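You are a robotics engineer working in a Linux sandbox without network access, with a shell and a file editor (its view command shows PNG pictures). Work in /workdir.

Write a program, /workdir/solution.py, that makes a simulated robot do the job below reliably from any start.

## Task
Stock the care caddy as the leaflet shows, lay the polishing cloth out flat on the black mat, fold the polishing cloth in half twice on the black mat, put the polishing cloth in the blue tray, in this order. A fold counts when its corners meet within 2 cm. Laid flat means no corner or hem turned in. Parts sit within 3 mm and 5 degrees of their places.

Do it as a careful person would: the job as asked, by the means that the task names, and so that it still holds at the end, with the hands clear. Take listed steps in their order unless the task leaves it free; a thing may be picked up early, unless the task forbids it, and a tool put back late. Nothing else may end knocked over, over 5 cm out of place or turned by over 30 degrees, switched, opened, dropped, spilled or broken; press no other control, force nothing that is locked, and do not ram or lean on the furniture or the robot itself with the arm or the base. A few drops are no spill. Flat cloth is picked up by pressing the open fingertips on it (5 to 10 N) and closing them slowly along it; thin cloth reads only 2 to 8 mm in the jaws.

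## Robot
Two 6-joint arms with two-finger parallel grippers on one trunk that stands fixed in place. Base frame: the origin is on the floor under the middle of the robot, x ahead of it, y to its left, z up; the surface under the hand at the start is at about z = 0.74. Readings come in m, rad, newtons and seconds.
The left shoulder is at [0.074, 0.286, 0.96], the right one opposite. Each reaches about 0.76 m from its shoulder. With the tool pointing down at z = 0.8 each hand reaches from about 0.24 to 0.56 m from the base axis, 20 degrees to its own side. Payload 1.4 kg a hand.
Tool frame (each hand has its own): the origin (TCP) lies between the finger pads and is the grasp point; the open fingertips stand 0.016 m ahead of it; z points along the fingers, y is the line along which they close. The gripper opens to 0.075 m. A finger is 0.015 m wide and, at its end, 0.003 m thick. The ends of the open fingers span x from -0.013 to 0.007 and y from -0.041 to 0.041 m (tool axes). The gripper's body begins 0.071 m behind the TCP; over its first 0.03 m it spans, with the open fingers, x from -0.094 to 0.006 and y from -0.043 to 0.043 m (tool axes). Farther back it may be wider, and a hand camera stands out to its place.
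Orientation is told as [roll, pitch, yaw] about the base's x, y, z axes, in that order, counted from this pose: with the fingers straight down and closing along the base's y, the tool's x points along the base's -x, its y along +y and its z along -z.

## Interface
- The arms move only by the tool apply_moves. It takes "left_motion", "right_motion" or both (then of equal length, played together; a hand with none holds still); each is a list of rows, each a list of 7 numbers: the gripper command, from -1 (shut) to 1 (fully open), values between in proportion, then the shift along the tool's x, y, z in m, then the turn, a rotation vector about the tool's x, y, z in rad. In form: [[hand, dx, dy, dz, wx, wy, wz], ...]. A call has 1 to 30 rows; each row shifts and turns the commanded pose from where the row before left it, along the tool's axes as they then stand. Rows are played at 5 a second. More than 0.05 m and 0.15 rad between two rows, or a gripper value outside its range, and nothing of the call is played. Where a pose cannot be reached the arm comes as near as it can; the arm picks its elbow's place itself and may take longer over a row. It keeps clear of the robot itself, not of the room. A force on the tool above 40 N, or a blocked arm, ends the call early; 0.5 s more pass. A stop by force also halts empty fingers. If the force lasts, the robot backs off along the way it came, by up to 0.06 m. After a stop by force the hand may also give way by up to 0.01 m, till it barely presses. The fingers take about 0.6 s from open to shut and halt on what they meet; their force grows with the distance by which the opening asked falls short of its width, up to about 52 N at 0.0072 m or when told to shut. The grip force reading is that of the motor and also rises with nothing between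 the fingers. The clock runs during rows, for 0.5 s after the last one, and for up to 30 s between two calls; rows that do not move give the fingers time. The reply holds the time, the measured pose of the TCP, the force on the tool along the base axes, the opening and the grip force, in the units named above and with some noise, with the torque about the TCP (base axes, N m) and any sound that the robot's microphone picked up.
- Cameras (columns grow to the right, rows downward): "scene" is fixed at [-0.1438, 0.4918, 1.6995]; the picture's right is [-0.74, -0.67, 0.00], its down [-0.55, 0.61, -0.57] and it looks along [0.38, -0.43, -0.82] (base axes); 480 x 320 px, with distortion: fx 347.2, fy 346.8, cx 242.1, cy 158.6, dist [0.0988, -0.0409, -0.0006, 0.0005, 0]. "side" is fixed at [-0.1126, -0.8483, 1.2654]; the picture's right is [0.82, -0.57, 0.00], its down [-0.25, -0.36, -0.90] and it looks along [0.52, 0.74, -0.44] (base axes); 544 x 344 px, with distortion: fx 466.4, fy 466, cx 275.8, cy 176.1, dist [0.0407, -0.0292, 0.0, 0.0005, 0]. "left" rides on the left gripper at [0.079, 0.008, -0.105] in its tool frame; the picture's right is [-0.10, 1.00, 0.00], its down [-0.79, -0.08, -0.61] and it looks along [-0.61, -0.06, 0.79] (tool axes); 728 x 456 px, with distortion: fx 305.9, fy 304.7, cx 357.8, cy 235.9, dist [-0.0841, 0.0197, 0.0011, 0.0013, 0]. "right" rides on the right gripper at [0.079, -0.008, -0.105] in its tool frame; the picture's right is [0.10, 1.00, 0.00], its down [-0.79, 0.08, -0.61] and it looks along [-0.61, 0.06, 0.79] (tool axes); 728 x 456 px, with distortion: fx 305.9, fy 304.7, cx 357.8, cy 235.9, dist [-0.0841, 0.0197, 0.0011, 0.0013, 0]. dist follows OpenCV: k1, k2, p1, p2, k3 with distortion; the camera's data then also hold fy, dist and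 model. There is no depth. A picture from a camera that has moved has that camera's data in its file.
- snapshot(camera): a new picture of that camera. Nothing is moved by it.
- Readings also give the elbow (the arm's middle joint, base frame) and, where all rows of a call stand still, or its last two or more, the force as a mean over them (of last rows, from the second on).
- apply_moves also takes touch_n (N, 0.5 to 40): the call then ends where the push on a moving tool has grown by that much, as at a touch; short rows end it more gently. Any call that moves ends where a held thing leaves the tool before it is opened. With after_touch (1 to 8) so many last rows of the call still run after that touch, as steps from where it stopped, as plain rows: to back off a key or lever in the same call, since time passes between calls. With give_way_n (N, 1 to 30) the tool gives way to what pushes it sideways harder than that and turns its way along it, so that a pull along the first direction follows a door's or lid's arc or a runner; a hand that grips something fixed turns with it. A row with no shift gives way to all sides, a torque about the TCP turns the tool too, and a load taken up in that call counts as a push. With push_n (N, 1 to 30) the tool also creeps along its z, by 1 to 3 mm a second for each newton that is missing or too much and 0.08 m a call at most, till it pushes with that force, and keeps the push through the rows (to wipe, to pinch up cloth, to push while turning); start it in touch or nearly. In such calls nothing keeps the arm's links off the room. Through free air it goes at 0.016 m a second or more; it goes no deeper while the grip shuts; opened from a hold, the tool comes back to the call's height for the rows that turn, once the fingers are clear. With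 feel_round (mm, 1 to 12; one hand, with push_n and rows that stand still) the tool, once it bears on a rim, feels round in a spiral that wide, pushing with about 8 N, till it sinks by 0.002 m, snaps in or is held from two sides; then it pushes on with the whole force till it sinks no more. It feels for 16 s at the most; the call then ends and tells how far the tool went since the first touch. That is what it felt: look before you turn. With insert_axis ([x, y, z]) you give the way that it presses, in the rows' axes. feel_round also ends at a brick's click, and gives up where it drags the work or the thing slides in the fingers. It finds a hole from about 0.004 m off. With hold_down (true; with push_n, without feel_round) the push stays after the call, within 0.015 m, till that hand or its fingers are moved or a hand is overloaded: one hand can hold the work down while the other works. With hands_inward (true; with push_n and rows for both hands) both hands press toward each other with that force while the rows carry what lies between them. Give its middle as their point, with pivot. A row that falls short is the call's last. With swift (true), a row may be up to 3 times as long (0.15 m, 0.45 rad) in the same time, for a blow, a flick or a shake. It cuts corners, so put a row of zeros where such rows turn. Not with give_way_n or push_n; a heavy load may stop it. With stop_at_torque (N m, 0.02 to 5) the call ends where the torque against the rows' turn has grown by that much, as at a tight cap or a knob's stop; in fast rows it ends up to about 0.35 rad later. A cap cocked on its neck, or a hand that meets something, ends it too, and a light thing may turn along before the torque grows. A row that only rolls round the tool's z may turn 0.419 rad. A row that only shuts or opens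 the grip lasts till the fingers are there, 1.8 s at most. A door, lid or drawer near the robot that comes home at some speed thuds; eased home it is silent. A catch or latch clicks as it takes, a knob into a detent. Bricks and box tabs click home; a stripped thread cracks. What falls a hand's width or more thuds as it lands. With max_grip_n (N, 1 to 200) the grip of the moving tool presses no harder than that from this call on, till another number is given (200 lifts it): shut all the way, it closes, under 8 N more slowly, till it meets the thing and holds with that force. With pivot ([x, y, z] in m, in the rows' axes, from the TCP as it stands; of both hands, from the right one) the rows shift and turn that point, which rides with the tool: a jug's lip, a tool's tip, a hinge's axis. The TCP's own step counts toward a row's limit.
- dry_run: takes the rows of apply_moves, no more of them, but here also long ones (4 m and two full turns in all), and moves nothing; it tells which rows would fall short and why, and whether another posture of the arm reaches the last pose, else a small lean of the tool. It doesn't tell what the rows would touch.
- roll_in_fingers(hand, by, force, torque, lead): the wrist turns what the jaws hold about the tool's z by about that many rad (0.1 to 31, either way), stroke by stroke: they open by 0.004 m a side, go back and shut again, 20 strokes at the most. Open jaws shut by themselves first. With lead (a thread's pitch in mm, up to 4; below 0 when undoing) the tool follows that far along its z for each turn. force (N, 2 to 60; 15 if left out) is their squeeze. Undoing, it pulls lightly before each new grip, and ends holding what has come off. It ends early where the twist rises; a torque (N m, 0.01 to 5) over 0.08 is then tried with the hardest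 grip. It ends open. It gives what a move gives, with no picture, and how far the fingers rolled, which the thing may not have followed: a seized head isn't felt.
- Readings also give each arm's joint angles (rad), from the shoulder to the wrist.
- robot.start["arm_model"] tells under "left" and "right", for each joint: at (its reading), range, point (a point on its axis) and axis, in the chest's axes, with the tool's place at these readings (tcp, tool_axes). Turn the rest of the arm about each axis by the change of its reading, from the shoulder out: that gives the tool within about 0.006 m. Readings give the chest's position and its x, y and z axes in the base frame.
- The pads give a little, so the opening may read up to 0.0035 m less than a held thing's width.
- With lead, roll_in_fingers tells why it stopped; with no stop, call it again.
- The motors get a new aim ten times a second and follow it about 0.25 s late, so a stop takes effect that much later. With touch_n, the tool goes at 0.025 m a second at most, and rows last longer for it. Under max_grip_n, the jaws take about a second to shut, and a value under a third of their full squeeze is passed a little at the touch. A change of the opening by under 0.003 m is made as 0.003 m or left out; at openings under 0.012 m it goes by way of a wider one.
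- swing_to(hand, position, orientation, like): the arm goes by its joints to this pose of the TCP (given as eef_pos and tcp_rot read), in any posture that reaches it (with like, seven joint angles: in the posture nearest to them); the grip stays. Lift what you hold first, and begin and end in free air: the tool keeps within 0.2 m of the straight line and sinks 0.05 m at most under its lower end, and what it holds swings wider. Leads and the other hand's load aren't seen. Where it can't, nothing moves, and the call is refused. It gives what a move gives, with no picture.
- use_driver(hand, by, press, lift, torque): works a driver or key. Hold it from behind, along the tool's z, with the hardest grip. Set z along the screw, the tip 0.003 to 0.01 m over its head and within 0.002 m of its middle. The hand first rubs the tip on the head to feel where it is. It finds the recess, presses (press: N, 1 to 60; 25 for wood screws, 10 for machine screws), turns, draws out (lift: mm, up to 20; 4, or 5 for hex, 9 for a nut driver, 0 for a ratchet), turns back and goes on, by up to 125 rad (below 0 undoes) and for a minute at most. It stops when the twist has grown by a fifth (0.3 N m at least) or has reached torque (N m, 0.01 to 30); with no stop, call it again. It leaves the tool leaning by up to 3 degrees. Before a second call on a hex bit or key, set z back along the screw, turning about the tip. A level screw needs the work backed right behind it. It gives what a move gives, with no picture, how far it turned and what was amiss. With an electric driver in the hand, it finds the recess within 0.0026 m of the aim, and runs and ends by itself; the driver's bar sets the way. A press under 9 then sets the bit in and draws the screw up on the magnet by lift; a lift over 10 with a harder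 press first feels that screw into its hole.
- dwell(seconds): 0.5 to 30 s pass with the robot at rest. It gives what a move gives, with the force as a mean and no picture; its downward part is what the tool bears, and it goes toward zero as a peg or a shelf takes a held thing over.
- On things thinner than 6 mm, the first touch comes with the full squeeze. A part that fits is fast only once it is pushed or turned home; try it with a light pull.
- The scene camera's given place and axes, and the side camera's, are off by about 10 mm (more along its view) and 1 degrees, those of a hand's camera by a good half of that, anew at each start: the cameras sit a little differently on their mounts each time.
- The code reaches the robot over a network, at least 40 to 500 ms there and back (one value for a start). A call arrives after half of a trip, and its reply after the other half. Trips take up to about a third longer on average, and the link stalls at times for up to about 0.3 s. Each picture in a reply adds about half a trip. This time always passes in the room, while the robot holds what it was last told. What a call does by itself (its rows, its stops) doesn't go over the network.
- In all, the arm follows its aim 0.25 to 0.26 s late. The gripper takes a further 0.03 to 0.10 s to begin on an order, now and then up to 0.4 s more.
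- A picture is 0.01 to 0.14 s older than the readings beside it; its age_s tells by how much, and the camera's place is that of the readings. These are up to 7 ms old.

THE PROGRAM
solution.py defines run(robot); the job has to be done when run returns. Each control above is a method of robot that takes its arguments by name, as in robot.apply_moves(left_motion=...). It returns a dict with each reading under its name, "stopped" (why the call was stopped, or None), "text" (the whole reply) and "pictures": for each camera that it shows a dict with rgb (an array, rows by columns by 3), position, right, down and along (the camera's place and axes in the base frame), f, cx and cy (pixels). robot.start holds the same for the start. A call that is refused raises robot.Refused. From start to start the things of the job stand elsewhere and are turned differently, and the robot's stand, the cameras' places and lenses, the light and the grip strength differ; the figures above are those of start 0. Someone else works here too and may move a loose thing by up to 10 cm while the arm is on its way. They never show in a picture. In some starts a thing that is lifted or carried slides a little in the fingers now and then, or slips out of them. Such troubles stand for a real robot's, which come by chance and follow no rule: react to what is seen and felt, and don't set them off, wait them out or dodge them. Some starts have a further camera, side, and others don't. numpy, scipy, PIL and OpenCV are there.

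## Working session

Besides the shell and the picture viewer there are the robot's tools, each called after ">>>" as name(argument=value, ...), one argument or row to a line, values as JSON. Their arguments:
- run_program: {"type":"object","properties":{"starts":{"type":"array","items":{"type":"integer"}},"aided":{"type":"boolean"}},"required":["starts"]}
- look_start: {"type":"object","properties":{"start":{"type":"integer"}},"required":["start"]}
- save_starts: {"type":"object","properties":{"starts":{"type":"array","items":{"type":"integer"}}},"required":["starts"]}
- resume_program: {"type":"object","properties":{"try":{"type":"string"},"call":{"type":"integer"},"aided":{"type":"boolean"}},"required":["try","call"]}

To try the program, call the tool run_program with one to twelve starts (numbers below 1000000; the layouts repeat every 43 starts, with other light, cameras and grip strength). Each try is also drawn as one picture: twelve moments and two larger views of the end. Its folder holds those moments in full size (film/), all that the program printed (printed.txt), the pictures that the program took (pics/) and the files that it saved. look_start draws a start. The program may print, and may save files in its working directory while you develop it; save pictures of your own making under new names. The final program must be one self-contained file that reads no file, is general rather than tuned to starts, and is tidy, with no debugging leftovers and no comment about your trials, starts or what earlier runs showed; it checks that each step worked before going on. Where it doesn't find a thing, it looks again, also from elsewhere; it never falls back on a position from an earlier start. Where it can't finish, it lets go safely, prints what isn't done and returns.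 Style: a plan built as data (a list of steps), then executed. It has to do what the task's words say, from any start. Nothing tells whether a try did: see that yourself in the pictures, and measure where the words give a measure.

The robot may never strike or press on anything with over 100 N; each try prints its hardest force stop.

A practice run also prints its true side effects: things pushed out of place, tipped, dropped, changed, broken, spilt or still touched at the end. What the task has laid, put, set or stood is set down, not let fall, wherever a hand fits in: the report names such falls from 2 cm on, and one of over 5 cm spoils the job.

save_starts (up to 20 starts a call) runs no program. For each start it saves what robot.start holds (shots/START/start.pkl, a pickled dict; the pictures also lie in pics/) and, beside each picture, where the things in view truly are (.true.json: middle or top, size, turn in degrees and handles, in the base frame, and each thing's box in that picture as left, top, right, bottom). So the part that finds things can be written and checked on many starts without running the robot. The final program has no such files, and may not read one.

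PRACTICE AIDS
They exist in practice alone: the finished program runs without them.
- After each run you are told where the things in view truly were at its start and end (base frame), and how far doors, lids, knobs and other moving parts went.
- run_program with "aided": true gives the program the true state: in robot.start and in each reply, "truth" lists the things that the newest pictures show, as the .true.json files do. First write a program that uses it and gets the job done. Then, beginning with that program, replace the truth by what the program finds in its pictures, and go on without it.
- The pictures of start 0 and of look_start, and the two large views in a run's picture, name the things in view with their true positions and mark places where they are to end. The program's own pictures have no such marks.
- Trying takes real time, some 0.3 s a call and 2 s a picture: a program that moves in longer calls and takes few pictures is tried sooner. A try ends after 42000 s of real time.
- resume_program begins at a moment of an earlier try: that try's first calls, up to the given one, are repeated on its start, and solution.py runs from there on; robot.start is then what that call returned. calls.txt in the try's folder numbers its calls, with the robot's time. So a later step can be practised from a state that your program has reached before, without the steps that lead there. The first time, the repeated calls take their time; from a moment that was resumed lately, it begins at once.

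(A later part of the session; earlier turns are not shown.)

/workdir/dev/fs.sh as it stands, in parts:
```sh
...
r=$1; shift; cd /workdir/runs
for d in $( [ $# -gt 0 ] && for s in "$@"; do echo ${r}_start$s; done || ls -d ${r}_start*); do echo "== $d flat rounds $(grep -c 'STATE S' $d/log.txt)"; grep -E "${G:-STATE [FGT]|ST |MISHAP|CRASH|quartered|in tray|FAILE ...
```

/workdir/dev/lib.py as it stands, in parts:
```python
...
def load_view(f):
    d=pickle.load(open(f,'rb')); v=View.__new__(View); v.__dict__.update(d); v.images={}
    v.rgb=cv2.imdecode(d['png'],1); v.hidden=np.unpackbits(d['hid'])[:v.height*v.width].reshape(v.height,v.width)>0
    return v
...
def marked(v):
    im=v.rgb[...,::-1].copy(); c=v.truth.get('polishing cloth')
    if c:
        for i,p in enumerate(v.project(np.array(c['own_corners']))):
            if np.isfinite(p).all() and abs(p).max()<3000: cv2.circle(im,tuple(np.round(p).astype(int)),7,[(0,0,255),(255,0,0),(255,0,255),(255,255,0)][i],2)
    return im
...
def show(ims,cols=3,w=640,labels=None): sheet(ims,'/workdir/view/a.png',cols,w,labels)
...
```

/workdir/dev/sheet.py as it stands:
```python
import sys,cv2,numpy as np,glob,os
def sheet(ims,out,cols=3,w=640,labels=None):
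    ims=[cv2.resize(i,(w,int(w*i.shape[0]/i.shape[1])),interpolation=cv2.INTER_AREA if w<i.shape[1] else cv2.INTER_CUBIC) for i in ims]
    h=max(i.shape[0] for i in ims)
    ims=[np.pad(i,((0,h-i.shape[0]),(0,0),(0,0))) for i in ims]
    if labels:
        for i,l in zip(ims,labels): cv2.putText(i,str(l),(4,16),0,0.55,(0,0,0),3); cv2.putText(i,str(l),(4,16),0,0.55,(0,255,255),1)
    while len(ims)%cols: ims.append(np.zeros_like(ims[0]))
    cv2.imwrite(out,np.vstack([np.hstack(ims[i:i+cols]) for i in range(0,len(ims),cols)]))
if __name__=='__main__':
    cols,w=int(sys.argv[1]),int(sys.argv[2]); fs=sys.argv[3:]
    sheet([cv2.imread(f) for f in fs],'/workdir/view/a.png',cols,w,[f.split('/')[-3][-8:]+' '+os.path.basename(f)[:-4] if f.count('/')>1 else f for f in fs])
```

```bash
cd /workdir; for s in 19 7 235 254 4; do echo == $s; grep -v "TRY\|   ST \|stand deep\|HEM\|   near\|note" runs/168_start$s/log.txt | sed -E 's/ t[0-9.]+ r/ r/; s/STATE //; s/sides //; s/open //; s/area 0./a/' | cut -c1-165; done
```

```text
== 19
[19 r60] S0 0.19 a0164 
[20 r63]   act drape 0.03 ['-']
[38 r309] S1 0.35 a0268 
[39 r313]   act hang 0.66 ['-', '-', 0.24]
[60 r611] S2 0.65 a0533 
[61 r614]   act hang 0.58 ['3', '0', 0.24]
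[83 r821] S3 0.97 a0798 [279,286,281,284] fill 0.962 dent 5 yaw -1 off [4,-7] miss [3,6,1,7] blunt [1,3,1,2] true [6,-1,-3,10] z [2,1,1,6]
[106 r1028] F4 0.52 a0433 [151,296,139,300] fill 0.905 dent 15 yaw 4 box [156,306] mat 1 MEET {10:23,32:39} z [2,4,1,11] xy [[57,154],[69,134],[61,-153],[88,-126]]
[115 r1060] FALL BACK
[116 r1064]   act hang 0.4 ['3', '0+', 0.24]
[138 r1398] S5 0.53 a0430 
[139 r1401]   act hang 0.34 ['-', '-', 0.24]
[159 r1626] S6 0.49 a0395 
[160 r1632]   act drape 0.51 ['3']
[179 r1755] MISHAP the cloth did not come up in the fingers 
[182 r1763] S7 0.48 a0389 
[183 r1767]   act hang 0.27 ['-', '3', 0.3]
[206 r2014] S8 0.48 a0387 
[207 r2018]   act drape 0.34 ['2']
[226 r2177] S9 0.56 a0447 
[227 r2180]   act hang 0.42 ['0', '2', 0.3]
[251 r2410] S10 0.58 a0458 
[252 r2413]   act hang 0.61 ['2', '1', 0.24]
[274 r2618] S11 0.93 a0760 [267,264,289,284] fill 0.929 dent 9 yaw 2 off [0,2] miss [6,-9,4,4] blunt [3,-1,5,-1] true [7,-17,1,6] z [12,16,3,5]
[274 r2618]   act tauten ()
[305 r2742] S12 0.99 a0800 [282,281,282,283] fill 0.959 dent 11 yaw 0 off [-2,-1] miss [5,-2,2,1] blunt [2,2,3,0] true [8,-8,-5,1] z [12,5,1,5]
[305 r2742]   act scrape ('right',)
[325 r2848] S13 0.99 a0810 [278,284,286,289] fill 0.953 dent 8 yaw -2 off [0,-21] miss [6,-2,5,2] blunt [3,2,2,0] true [7,-7,-2,5] z [12,5,1,5]
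[349 r3011] F14 0.5 a0414 [142,283,144,289] fill 0.969 dent 5 yaw 0 box [147,291] mat 1 MEET {10:8,32:6} z [1,5,7,3] xy [[75,147],[75,140],[80,-141],[75,-140]]
[414 r3539] MISHAP the cloth is not where it was seen 
[419 r3571] G15 0.41 a0336 [164,163,149,242] fill 0.720 dent 94 yaw 1 box [179,261] mat 1 MEET {10:38,32:5} z [1,8,8,4] xy [[88,94],[93,56],[93,-84],[89,-84]]
[428 r3601] FALL BACK
[434 r3610]   act hang 0.34 ['-', '-', 0.24]
[456 r3885] S16 0.44 a0355 
[457 r3889]   act hang 0.35 ['3', '0', 0.24]
[479 r4093] S17 0.94 a0774 [270,290,282,269] fill 0.941 dent 6 yaw -3 off [-2,-14] miss [-3,7,11,1] blunt [3,3,7,2] true [0,1,3,3] z [11,7,2,6]
[479 r4093]   act turn_out (np.int64(2),)
[482 r4100]    blunt 4.7
[485 r4109] S18 0.94 a0774 [270,289,283,269] fill 0.942 dent 4 yaw -3 off [-2,-14] miss [-2,6,11,1] blunt [3,3,7,1] true [0,0,3,4] z [11,7,2,6]
[485 r4109]   act tauten ()
[516 r4224] S19 0.97 a0803 [282,284,285,278] fill 0.961 dent 5 yaw -1 off [2,-3] miss [2,2,5,0] blunt [2,3,3,1] true [3,-3,-1,2] z [10,5,2,5]
[539 r4418] F20 0.52 a0421 [146,290,143,289] fill 0.979 dent 3 yaw 1 box [147,293] mat 1 MEET {10:9,32:8} z [1,5,6,1] xy [[65,148],[71,142],[80,-142],[73,-140]]
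[582 r4763] G21 0.28 a0217 [126,152,177,140] fill 0.798 dent 41 yaw 3 box [169,161] mat 1 at [[-29,-20,6],[-21,-1,2],[30,12,4],[19,10,3]] MAX 67 xy 67
[586 r4775] FALL BACK
[586 r4775] LATE
[586 r4775] END
== 7
[19 r67] S0 0.21 a0183 
[20 r71]   act drape 0.03 ['1']
[36 r323] S1 0.41 a0328 
[39 r328]   no plan hang 0.58
[42 r335]   no plan hang 0.44
[43 r339]   act hang 0.41 ['2', '3', 0.24]
[67 r579] S2 0.91 a0754 [277,269,266,287] fill 0.924 dent 12 yaw -4 off [7,15] miss [6,9,5,4] blunt [5,6,9,1] true [2,5,11,7] z [1,2,2,3]
[67 r579]   act turn_out (np.int64(2),)
[70 r588]    blunt 9.7
[91 r680]    blunt 10.7
[112 r763]    blunt 7.3
[115 r772] S3 0.93 a0771 [278,277,273,283] fill 0.939 dent 7 yaw -4 off [9,16] miss [6,8,10,1] blunt [4,5,8,1] true [2,5,14,5] z [1,2,3,3]
[115 r772]   act scrape ('left',)
[133 r885] S4 0.95 a0790 [275,287,279,281] fill 0.949 dent 6 yaw 3 off [13,19] miss [4,7,4,2] blunt [4,6,4,1] true [0,4,7,4] z [1,2,4,3]
[133 r885]   act turn_out (np.int64(1),)
[136 r895]    blunt 4.9
[139 r905] S5 0.95 a0792 [276,287,280,281] fill 0.952 dent 6 yaw 3 off [13,19] miss [4,8,5,2] blunt [4,6,5,1] true [0,4,8,4] z [1,2,4,3]
[139 r905]   act tauten ()
[171 r1051] S6 0.99 a0823 [283,289,287,284] fill 0.973 dent 2 yaw -0 off [4,3] miss [2,5,2,1] blunt [4,4,3,2] true [-2,0,6,4] z [1,1,4,4]
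[195 r1266] F7 0.53 a0427 [145,288,146,294] fill 0.985 dent 2 yaw -0 box [148,293] mat 1 MEET {21:2,30:7} z [3,3,3,9] xy [[75,136],[70,-145],[68,-147],[70,135]]
[284 r2338] MISHAP the cloth's hems did not come up evenly in the fingers 
[287 r2347] G8 0.48 a0410 [145,260,151,295] fill 0.894 dent 10 yaw 8 box [158,290] mat 0 MEET {21:4,30:6} z [3,1,3,8] xy [[59,133],[95,-117],[93,-120],[57,129]]
[296 r2382] FALL BACK
[297 r2385]   act hang 0.47 ['-', '-', 0.24]
[330 r2753] S9 0.5 a0406 
[331 r2758]   act hang 0.74 ['1+', '0+', 0.24]
[353 r2941] S10 0.46 a0362 
[354 r2945]   act hang 0.36 ['-', '2', 0.3]
[375 r3160] S11 0.52 a0423 
[376 r3163]   act hang 0.68 ['1+', '0', 0.24]
[398 r3346] MISHAP the cloth did not come up in the fingers 
[404 r3383] S12 0.49 a0394 
[404 r3384]   no plan hang 0.19
[406 r3393]   act hang 0.18 ['1', '-', 0.3]
[428 r3662] S13 0.35 a0270 
[429 r3666]   act hang 0.61 ['1', '0', 0.24]
[451 r3858] S14 0.85 a0702 [263,246,268,292] fill 0.895 dent 6 yaw -2 off [11,-7] miss [4,20,-16,17] blunt [2,17,-1,2] true [-1,38,-17,18] z [12,1,1,1]
[451 r3858]   act scrape ('right',)
[472 r3980] S15 0.93 a0767 [263,278,282,288] fill 0.938 dent 5 yaw -2 off [14,22] miss [2,17,-4,11] blunt [2,17,0,2] true [-4,34,-1,12] z [12,1,11,1]
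[472 r3980]   act tauten ()
[504 r4117] S16 0.97 a0806 [281,283,287,283] fill 0.962 dent 5 yaw -2 off [7,-10] miss [0,17,0,4] blunt [2,10,2,2] true [-5,34,3,6] z [10,1,3,1]
[526 r4316] F17 0.51 a0422 [144,292,144,290] fill 0.966 dent 2 yaw -3 box [148,295] mat 1 MEET {21:27,30:5} z [5,3,5,2] xy [[78,137],[59,-127],[59,-154],[79,133]]
[576 r4851] G18 0.27 a0219 [152,159,141,144] fill 0.912 dent 4 yaw 0 box [154,156] mat 1 at [[8,1,1],[3,24,3],[-5,-14,5],[-5,-12,1]] MAX 40 xy 40
[580 r4862] FALL BACK
[580 r4862] LATE
[580 r4862] END
== 235
[21 r68] S0 0.2 a0158 
[22 r71]   act drape 0.04 ['2']
[40 r320] S1 0.35 a0281 
[45 r328]   act hang 0.42 ['-', '3', 0.24]
[70 r697] S2 0.34 a0270 
[71 r701]   act hang 0.3 ['0', '3', 0.24]
[92 r991] S3 0.74 a0604 [325,246,184,234] fill 0.832 dent 113 yaw -3 off [16,-16] miss [36,7,-27,-16] blunt [5,0,4,10] true [31,5,-28,36] z [1,7,4,1]
[92 r992]   no plan hang 0.53
[93 r998]   act hang 0.25 ['3', '-', 0.24]
[116 r1301] S4 0.54 a0433 
[117 r1306]   act hang 0.62 ['0', '-', 0.24]
[140 r1563] S5 0.83 a0680 [277,230,282,257] fill 0.926 dent 4 yaw -8 off [18,10] miss [5,1,-5,16] blunt [4,0,1,8] true [1,-5,19,45] z [1,7,1,8]
[140 r1563]   act scrape ('left',)
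[159 r1677] S6 0.95 a0783 [274,273,287,285] fill 0.920 dent 7 yaw 13 off [38,-13] miss [5,-4,11,7] blunt [5,0,7,3] true [0,-8,16,6] z [1,2,3,1]
[159 r1677]   act turn_out (np.int64(2),)
[162 r1685]    blunt 9.3
[183 r1744]    blunt 1.3
[186 r1753] S7 0.96 a0787 [273,280,287,281] fill 0.953 dent 3 yaw 14 off [38,-13] miss [5,-6,9,4] blunt [5,0,3,3] true [0,-7,9,3] z [1,3,1,1]
[186 r1753]   act tauten ()
[203 r1824] MISHAP the cloth is not where it was seen 
[206 r1831] S8 0.94 a0775 [270,277,285,275] fill 0.919 dent 6 yaw 7 off [21,3] miss [0,-6,4,1] blunt [4,2,2,3] true [-4,-7,4,0] z [1,3,1,1]
[206 r1831]   act tauten ()
[237 r1955] S9 1.0 a0803 [284,288,281,277] fill 0.959 dent 8 yaw 1 off [4,1] miss [1,1,10,0] blunt [3,2,2,4] true [-3,1,-2,-3] z [1,4,1,1]
[259 r2129] F10 0.5 a0422 [145,294,143,287] fill 0.979 dent 2 yaw 0 box [145,297] mat 1 MEET {10:7,32:11} z [4,1,3,1] xy [[65,-149],[65,-142],[61,145],[70,139]]
[334 r2881] G11 0.3 a0237 [156,157,158,148] fill 0.832 dent 18 yaw 11 box [173,164] mat 1 at [[13,1,4],[-21,-18,5],[-23,-17,1],[31,34,5]] MAX 74 xy 74
[338 r2893] FALL BACK
[338 r2895]   no plan hang 0.15
[338 r2896]   no plan hang 0.07
[339 r2903]   act drape 0.06 ['-']
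[355 r3111] S12 0.26 a0204 
[355 r3112]   no plan hang 0.1
[355 r3113]   no plan hang 0.09
[355 r3114]   no plan hang 0.06
[356 r3120]   act drape 0.05 ['-']
[374 r3349] S13 0.26 a0202 
[374 r3350]   no plan hang 0.09
[374 r3351]   no plan hang 0.07
[375 r3359]   act drape 0.06 ['-']
[393 r3551] S14 0.33 a0251 
[394 r3555]   act hang 0.58 ['-', '-', 0.24]
[416 r3780] S15 0.34 a0268 
[417 r3783]   act hang 0.43 ['-', '3', 0.24]
[442 r4001] S16 0.63 a0504 
[443 r4005]   act hang 0.41 ['2', '3', 0.24]
[466 r4208] S17 0.94 a0765 [285,284,262,279] fill 0.927 dent 5 yaw -3 off [10,10] miss [28,4,1,6] blunt [25,5,2,3] true [38,5,0,4] z [19,12,4,3]
[466 r4208]   act tauten ()
[497 r4330] S18 0.98 a0811 [284,288,283,282] fill 0.961 dent 3 yaw -1 off [3,2] miss [20,1,-1,4] blunt [18,5,3,3] true [28,3,1,3] z [22,10,5,4]
[497 r4330] LATE
[497 r4330] END
== 254
[21 r85] S0 0.22 a0165 
[22 r91]   act drape 0.04 ['1']
[38 r361] S1 0.46 a0368 
[39 r365]   act hang 0.72 ['1', '-', 0.24]
[62 r700] S2 0.69 a0581 
[63 r705]   no plan hang 0.54
[64 r712]   act drape 0.09 ['0']
[80 r920] S3 0.49 a0389 
[81 r925]   act hang 0.37 ['2', '0', 0.3]
[104 r1272] S4 0.58 a0477 
[105 r1277]   act hang 0.61 ['0', '1', 0.24]
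[128 r1567] S5 0.94 a0785 [279,288,283,273] fill 0.953 dent 5 yaw 5 off [-11,9] miss [6,10,13,-3] blunt [0,7,8,3] true [9,0,8,4] z [2,1,1,4]
[153 r1785] F6 0.52 a0432 [145,297,148,292] fill 0.921 dent 10 yaw -2 box [155,302] mat 1 MEET {21:29,30:26} z [8,1,3,4] xy [[73,-150],[64,122],[52,149],[68,-124]]
[162 r1823] FALL BACK
[163 r1827]   act hang 0.56 ['-', '-', 0.24]
[196 r2242] S7 0.36 a0295 
[197 r2247]   act hang 0.28 ['0', '-', 0.3]
[232 r2717] S8 0.42 a0342 
[233 r2723]   act drape 0.38 ['2']
[250 r3002] S9 0.34 a0269 
[251 r3006]   act hang 0.33 ['-', '0', 0.3]
[275 r3362] S10 0.45 a0372 
[276 r3368]   act hang 0.18 ['0', '-', 0.24]
[297 r3616] S11 0.83 a0696 [281,262,245,279] fill 0.908 dent 18 yaw 5 off [-26,20] miss [7,35,11,12] blunt [1,20,6,9] true [11,50,23,19] z [2,3,14,12]
[298 r3622]   act hang 0.3 ['2', '1', 0.24]
[320 r3872] S12 0.88 a0731 [266,238,295,303] fill 0.909 dent 40 yaw -4 off [20,12] miss [27,-7,32,12] blunt [10,3,11,2] true [46,15,36,13] z [1,13,9,1]
[320 r3872]   act scrape ('left',)
[343 r4022] S13 0.94 a0786 [282,282,280,284] fill 0.949 dent 6 yaw 4 off [23,-27] miss [24,9,16,8] blunt [18,9,14,0] true [47,7,19,11] z [8,-3,11,2]
[343 r4022]   act turn_out (np.int64(0),)
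[346 r4030]    blunt 12.2
[365 r4125]    blunt 17.9
[386 r4246] MISHAP the cloth is not where it was seen 
[389 r4256] S14 0.96 a0806 [288,281,283,289] fill 0.956 dent 6 yaw 4 off [-11,-66] miss [23,8,17,6] blunt [20,9,15,0] true [49,5,19,11] z [4,1,11,2]
[389 r4256]   act turn_out (np.int64(2),)
[392 r4268]    blunt 12.6
[413 r4370]    blunt 11.1
[432 r4471] MISHAP the cloth is not where it was seen 
[435 r4482] S15 0.97 a0800 [282,280,287,289] fill 0.947 dent 9 yaw 4 off [30,-21] miss [18,5,22,9] blunt [14,7,12,1] true [37,-2,19,12] z [1,-3,12,2]
[435 r4482] LATE
[435 r4482] END
== 4
[21 r70] S0 0.24 a0187 
[22 r74]   act drape 0.05 ['1']
[38 r344] S1 0.33 a0258 
[39 r349]   act hang 0.29 ['1', '-', 0.24]
[63 r633] S2 0.34 a0264 
[64 r637]   act hang 0.15 ['1', '3', 0.3]
[90 r868] S3 0.5 a0419 
[91 r872]   act hang 0.43 ['2', '1', 0.24]
[111 r1084] S4 0.46 a0366 
[112 r1087]   act hang 0.28 ['1', '0', 0.24]
[134 r1382] S5 0.48 a0384 
[135 r1388]   act hang 0.37 ['3', '0', 0.24]
[157 r1724] S6 0.47 a0381 
[158 r1729]   act drape 0.52 ['1']
[176 r1940] S7 0.38 a0300 
[177 r1946]   act hang 0.61 ['-', '1', 0.24]
[202 r2293] S8 0.73 a0612 [231,164,270,381] fill 0.751 dent 89 yaw 23 off [57,-29] miss [61,-23,-48,33] blunt [60,2,1,3] true [60,99,-41,26] z [6,10,8,9]
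[203 r2298]   act hang 0.67 ['1', '0', 0.24]
[223 r2495] S9 0.93 a0765 [278,288,277,264] fill 0.942 dent 6 yaw -6 off [4,-12] miss [2,5,3,11] blunt [3,3,3,2] true [-6,7,10,5] z [13,7,7,15]
[223 r2495]   act tauten ()
[251 r2608] S10 0.98 a0814 [283,285,284,284] fill 0.969 dent 5 yaw -1 off [0,-2] miss [0,0,-1,4] blunt [3,2,3,4] true [-6,3,5,-2] z [8,8,6,9]
[273 r2767] F11 0.51 a0429 [147,288,145,293] fill 0.979 dent 2 yaw 0 box [149,294] mat 1 MEET {21:9,30:10} z [3,3,11,13] xy [[66,-143],[65,143],[60,142],[65,-142]]
[358 r3577] G12 0.28 a0219 [159,148,139,147] fill 0.870 dent 15 yaw -5 box [159,158] mat 1 at [[13,-8,1],[-45,8,1],[19,4,1],[13,-3,15]] MAX 64 xy 64
[362 r3591] FALL BACK
[363 r3595]   act drape 0.07 ['-']
[381 r3782] S13 0.28 a0224 
[381 r3784]   no plan hang 0.12
[381 r3785]   no plan hang 0.07
[381 r3787]   no plan hang 0.06
[382 r3800]   act drape 0.05 ['-']
[399 r4024] S14 0.27 a0214 
[400 r4030]   act drape 0.04 ['-']
[418 r4162] S15 0.24 a0179 
[419 r4169]   act drape 0.05 ['-']
[435 r4290] S16 0.36 a0286 
[439 r4298]   no plan hang 0.33
[440 r4301]   act hang 0.2 ['-', '2', 0.3]
[464 r4520] S17 0.32 a0259 
[464 r4520] LATE
[464 r4520] END
```

```bash
cd /workdir; for d in runs/1[4-6][0-9]_*; do grep -h "STATE [GT].*MAX" $d/log.txt 2>/dev/null | sed -E "s/.*STATE /$(basename $d | sed 's/start//') /; s/open [0-9.]+ //; s/area 0./a/; s/ mat [01]//; s/tray.*//"; done | awk '{for(i=1;i<=NF;i++) if($i=="MAX") m=$(i+1); print m, $0}' | sort -n | cut -c1-190
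```

```text
13 164_251 T16 a0211 sides [143,147,146,140] fill 0.926 dent 4 yaw -0 box [154,148] at [[0,-3,4],[-2,-4,4],[0,-3,6],[1,9,1]] MAX 13 xy 12 
14 160_5 Gr a0216 sides [152,147,144,141] fill 0.948 dent 2 yaw -0 box [154,148] at [[2,-2,9],[-4,-6,2],[-1,7,1],[4,2,11]] MAX 14 xy 13
14 162_31 G9 a0212 sides [155,142,140,147] fill 0.937 dent 7 yaw -10 box [154,147] at [[2,-8,7],[7,1,7],[-2,4,1],[-7,2,2]] MAX 14 xy 13
14 164_256 G6 a0215 sides [155,147,142,141] fill 0.956 dent 1 yaw -9 box [154,146] at [[4,5,1],[5,1,3],[-7,-4,2],[-3,-2,9]] MAX 14 xy 14
15 163_5 Gr a0215 sides [152,153,138,144] fill 0.937 dent 3 yaw -12 box [151,152] at [[-3,-4,9],[7,-3,1],[-2,5,1],[-3,2,11]] MAX 15 xy 12
16 164_256 T7 a0213 sides [152,144,140,146] fill 0.963 dent 1 yaw -5 box [151,147] at [[6,7,1],[5,2,3],[-7,-4,2],[-4,-3,9]] MAX 16 xy 16 
17 146_5 Gr a0221 sides [158,146,148,143] fill 0.953 dent 12 yaw 0 box [157,148] at [[-7,2,1],[6,5,7],[6,-8,4],[-4,1,3]] MAX 17 xy 16
17 149_5 Gr a0221 sides [153,143,147,152] fill 0.962 dent 2 yaw 3 box [153,150] at [[-3,6,1],[-6,-7,5],[8,-6,4],[1,6,3]] MAX 17 xy 16
17 151_19 T8 a0213 sides [145,151,146,137] fill 0.945 dent 2 yaw 10 box [151,150] at [[1,7,12],[-5,-8,7],[1,-1,2],[2,1,1]] MAX 17 xy 16 
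17 162_7 G9 a0215 sides [155,141,145,143] fill 0.957 dent 2 yaw -5 box [156,144] at [[-4,-3,4],[7,4,5],[6,0,11],[-9,-1,1]] MAX 17 xy 16
17 164_251 G15 a0212 sides [148,147,143,142] fill 0.970 dent 1 yaw -2 box [148,148] at [[-1,-5,3],[-3,-5,4],[1,-2,5],[3,11,1]] MAX 17 xy 17
18 145_5 Gr a0217 sides [147,146,149,146] fill 0.969 dent 1 yaw -1 box [152,148] at [[-2,-7,1],[2,8,10],[0,5,9],[1,-7,3]] MAX 18 xy 16
18 148_5 Tr a0216 sides [157,148,145,138] fill 0.938 dent 5 yaw -4 box [156,148] at [[-5,1,1],[8,8,6],[-1,-8,6],[-3,-1,3]] MAX 18 xy 18 
19 161_5 Tr a0215 sides [143,149,146,145] fill 0.967 dent 2 yaw 1 box [148,150] at [[-2,-7,7],[-3,-8,1],[4,10,2],[2,4,11]] MAX 19 xy 19 
19 167_5 Gr a0220 sides [155,150,143,144] fill 0.948 dent 2 yaw 6 box [154,150] at [[-3,-7,9],[-1,-5,3],[0,3,2],[5,10,10]] MAX 19 xy 19
20 151_20 T8 a0207 sides [139,141,149,146] fill 0.943 dent 3 yaw 4 box [150,147] at [[0,-11,2],[-11,-2,10],[5,6,1],[6,5,2]] MAX 20 xy 18 
22 161_5 Gr a0212 sides [142,151,147,141] fill 0.956 dent 2 yaw -1 box [149,149] at [[-2,-6,7],[-3,-8,1],[5,13,3],[1,2,9]] MAX 22 xy 22
24 159_5 Gr a0217 sides [155,140,145,154] fill 0.914 dent 8 yaw 4 box [155,153] at [[-3,-5,33],[10,-9,15],[2,8,18],[-8,5,21]] MAX 24 xy 23
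27 151_15 T11 a0216 sides [155,154,142,136] fill 0.911 dent 8 yaw 2 box [155,153] at [[0,-6,7],[-7,-6,17],[8,16,12],[-1,-5,3]] MAX 27 xy 27 
27 164_236 G24 a0192 sides [143,133,132,141] fill 0.924 dent 4 yaw -6 box [143,145] at [[1,-13,15],[4,10,1],[-8,7,6],[4,-2,25]] MAX 27 xy 23
27 168_5 G7 a0225 sides [160,152,145,148] fill 0.930 dent 8 yaw 3 box [159,152] at [[-1,5,3],[-8,-7,1],[-1,-9,2],[11,11,9]] MAX 27 xy 26
28 164_227 T19 a0214 sides [144,144,145,147] fill 0.980 dent 1 yaw -1 box [148,147] at [[-4,2,1],[-2,-3,3],[5,-2,13],[1,3,29]] MAX 28 xy 10 
29 146_5 Tr a0220 sides [165,146,142,141] fill 0.911 dent 10 yaw -3 box [163,148] at [[-9,-2,1],[13,16,6],[3,-9,6],[-7,-4,3]] MAX 29 xy 28 
29 151_21 T11 a0220 sides [156,146,146,143] fill 0.940 dent 8 yaw 9 box [157,150] at [[2,14,18],[-3,8,9],[-1,-11,9],[1,-10,1]] MAX 29 xy 25 
30 168_248 G13 a0214 sides [160,151,142,136] fill 0.924 dent 4 yaw -2 box [156,148] at [[-7,-14,1],[-3,15,6],[8,-6,15],[1,4,2]] MAX 30 xy 29
32 143_5 Gr a0234 sides [150,154,157,150] fill 0.918 dent 14 yaw 2 box [163,156] at [[-12,11,1],[10,-9,5],[10,-12,3],[-8,10,2]] MAX 32 xy 32
36 164_235 G9 a0215 sides [155,150,139,147] fill 0.915 dent 4 yaw -9 box [152,155] at [[-14,-13,15],[-3,-1,1],[11,-1,5],[5,16,14]] MAX 36 xy 36
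36 168_248 G7 a0210 sides [141,160,145,135] fill 0.914 dent 5 yaw -0 box [145,158] at [[-4,-10,2],[-2,-8,4],[2,-6,10],[4,25,1]] MAX 36 xy 36
37 151_15 G10 a0213 sides [144,146,146,145] fill 0.978 dent 1 yaw -29 box [148,148] at [[2,-6,1],[-9,-2,13],[10,14,28],[-1,-7,-1]] MAX 37 xy 25
39 164_227 G18 a0201 sides [147,143,137,136] fill 0.945 dent 3 yaw -9 box [147,145] at [[-1,24,1],[-4,-8,2],[2,-10,9],[3,-5,25]] MAX 39 xy 35
39 168_3 G6 a0213 sides [147,163,146,133] fill 0.898 dent 12 yaw -12 box [151,157] at [[-3,-3,3],[-11,-8,2],[-5,-7,1],[19,18,5]] MAX 39 xy 39
40 168_7 G18 a0219 sides [152,159,141,144] fill 0.912 dent 4 yaw 0 box [154,156] at [[8,1,1],[3,24,3],[-5,-14,5],[-5,-12,1]] MAX 40 xy 40
48 145_5 Tr a0226 sides [143,163,149,143] fill 0.922 dent 3 yaw -5 box [151,163] at [[0,-14,4],[10,31,6],[-12,-1,9],[1,-16,6]] MAX 48 xy 48 
48 151_20 G7 a0196 sides [143,135,149,129] fill 0.902 dent 2 yaw -22 box [150,145] at [[-14,-16,12],[1,26,30],[8,-4,1],[6,-7,2]] MAX 48 xy 45
48 157_5 Gr a0221 sides [147,144,149,162] fill 0.889 dent 11 yaw 14 box [157,159] at [[5,-12,4],[-17,-14,3],[-8,9,1],[19,18,1]] MAX 48 xy 48
48 158_5 Gr a0230 sides [151,166,146,145] fill 0.923 dent 6 yaw -15 box [153,163] at [[-12,-19,5],[9,12,3],[11,23,1],[-9,-16,7]] MAX 48 xy 48
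56 164_240 G14 a0213 sides [190,136,91,170] fill 0.835 dent 41 yaw -3 box [153,167] at [[14,-4,37],[-15,27,1],[14,-14,7],[-13,-10,19]] MAX 56 xy 51
57 164_248 G6 a0206 sides [156,153,135,137] fill 0.837 dent 18 yaw -9 box [157,157] at [[-4,-15,1],[-24,3,1],[-5,8,1],[33,4,1]] MAX 57 xy 57
60 148_5 Gr a0206 sides [153,141,150,131] fill 0.912 dent 8 yaw 0 box [161,140] at [[-8,-18,5],[5,35,29],[6,0,32],[-4,-18,7]] MAX 60 xy 55
62 151_13 G12 a0197 sides [146,134,150,130] fill 0.960 dent 4 yaw -15 box [153,134] at [[12,25,24],[5,29,17],[-9,-29,1],[-9,-24,4]] MAX 62 xy 60
62 151_19 G7 a0213 sides [145,146,147,144] fill 0.977 dent 1 yaw -22 box [148,147] at [[16,33,22],[1,7,27],[-9,-20,2],[-8,-19,1]] MAX 62 xy 58
64 151_13 T13 a0204 sides [151,139,150,131] fill 0.919 dent 6 yaw 10 box [158,141] at [[-1,28,21],[-9,29,17],[5,-31,1],[4,-27,3]] MAX 64 xy 62 
64 168_4 G12 a0219 sides [159,148,139,147] fill 0.870 dent 15 yaw -5 box [159,158] at [[13,-8,1],[-45,8,1],[19,4,1],[13,-3,15]] MAX 64 xy 64
67 164_254 G12 a0228 sides [132,176,166,141] fill 0.819 dent 22 yaw -16 box [157,177] at [[29,18,1],[-27,-19,7],[-13,-10,1],[11,9,2]] MAX 67 xy 67
67 168_19 G21 a0217 sides [126,152,177,140] fill 0.798 dent 41 yaw 3 box [169,161] at [[-29,-20,6],[-21,-1,2],[30,12,4],[19,10,3]] MAX 67 xy 67
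68 156_5 Gr a0184 sides [135,94,143,191] fill 0.730 dent 35 yaw -33 box [153,165] at [[-28,7,16],[12,33,1],[12,-4,15],[6,-35,1]] MAX 68 xy 68
70 164_241 G10 a0193 sides [142,142,139,134] fill 0.902 dent 5 yaw -5 box [145,147] at [[-6,-17,1],[-7,-19,2],[2,-12,14],[11,48,7]] MAX 70 xy 69
73 151_21 G10 a0213 sides [148,148,147,139] fill 0.929 dent 5 yaw -12 box [154,148] at [[12,42,14],[6,11,31],[-10,-25,11],[-8,-27,1]] MAX 73 xy 72
74 168_235 G11 a0237 sides [156,157,158,148] fill 0.832 dent 18 yaw 11 box [173,164] at [[13,1,4],[-21,-18,5],[-23,-17,1],[31,34,5]] MAX 74 xy 74
77 162_8 G11 a0196 sides [134,115,139,173] fill 0.780 dent 28 yaw -1 box [151,166] at [[-27,-27,15],[-22,-16,26],[41,4,9],[9,40,1]] MAX 77 xy 76
78 162_8 G21 a0208 sides [139,120,132,171] fill 0.762 dent 38 yaw -8 box [155,176] at [[-25,-34,6],[-22,-3,22],[39,-1,9],[10,36,1]] MAX 78 xy 78
79 155_5 Gr a0225 sides [159,171,130,150] fill 0.799 dent 26 yaw -8 box [162,173] at [[-10,-34,6],[1,26,1],[17,40,13],[-8,-31,7]] MAX 79 xy 78
89 151_18 T12 a0210 sides [151,142,161,132] fill 0.912 dent 9 yaw 12 box [165,139] at [[15,-19,3],[15,-25,1],[24,13,3],[-54,31,10]] MAX 89 xy 89 
89 151_18 T13 a0220 sides [151,145,155,140] fill 0.923 dent 8 yaw 3 box [161,147] at [[12,-23,3],[11,-27,1],[27,9,6],[-48,40,3]] MAX 89 xy 89 
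90 151_18 G11 a0217 sides [148,144,146,148] fill 0.960 dent 3 yaw -8 box [152,149] at [[10,-20,2],[8,-26,1],[19,-7,12],[-36,52,4]] MAX 90 xy 90
100 144_5 Tr a0278 sides [142,190,158,182] fill 0.938 dent 3 yaw -1 box [157,189] at [[-8,-47,7],[8,52,10],[5,44,8],[-5,-47,9]] MAX 100 xy 100 
112 164_254 G20 a0233 sides [147,175,158,192] fill 0.749 dent 23 yaw -22 box [151,206] at [[-44,-29,1],[53,2,1],[46,0,4],[-55,28,9]] MAX 112 xy 112
120 144_5 Gr a0282 sides [142,188,155,190] fill 0.952 dent 3 yaw -1 box [154,192] at [[-6,-53,7],[4,64,32],[5,41,17],[-3,-53,9]] MAX 120 xy 117
```

```bash
cd /workdir; cat > dev/tg.py <<'EOF'
from lib import *
ims=[];labs=[]
T=os.environ.get('T','st lay3'); M=int(os.environ.get('M',1))
for r in sys.argv[1:]:
  for d in sorted(glob.glob(f'runs/{r}')):
    for f in sorted(glob.glob(d+'/views/*.pkl')):
        t=str(pickle.load(open(f,'rb'))['tag'])
        if not t.startswith(T): continue
        v=load_view(f); ims.append((marked(v) if M else v.rgb[...,::-1])[::-1,::-1].copy()); labs.append(f"{os.path.basename(d)} {v.name}")
a=int(os.environ.get('A',0)); n=int(os.environ.get('N',12))
show(ims[a:a+n],int(os.environ.get('C',3)),int(os.environ.get('W',520)),labs[a:a+n]); print(len(ims))
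EOF
N=9 ./py dev/tg.py '168_*'
```

```text
8
```

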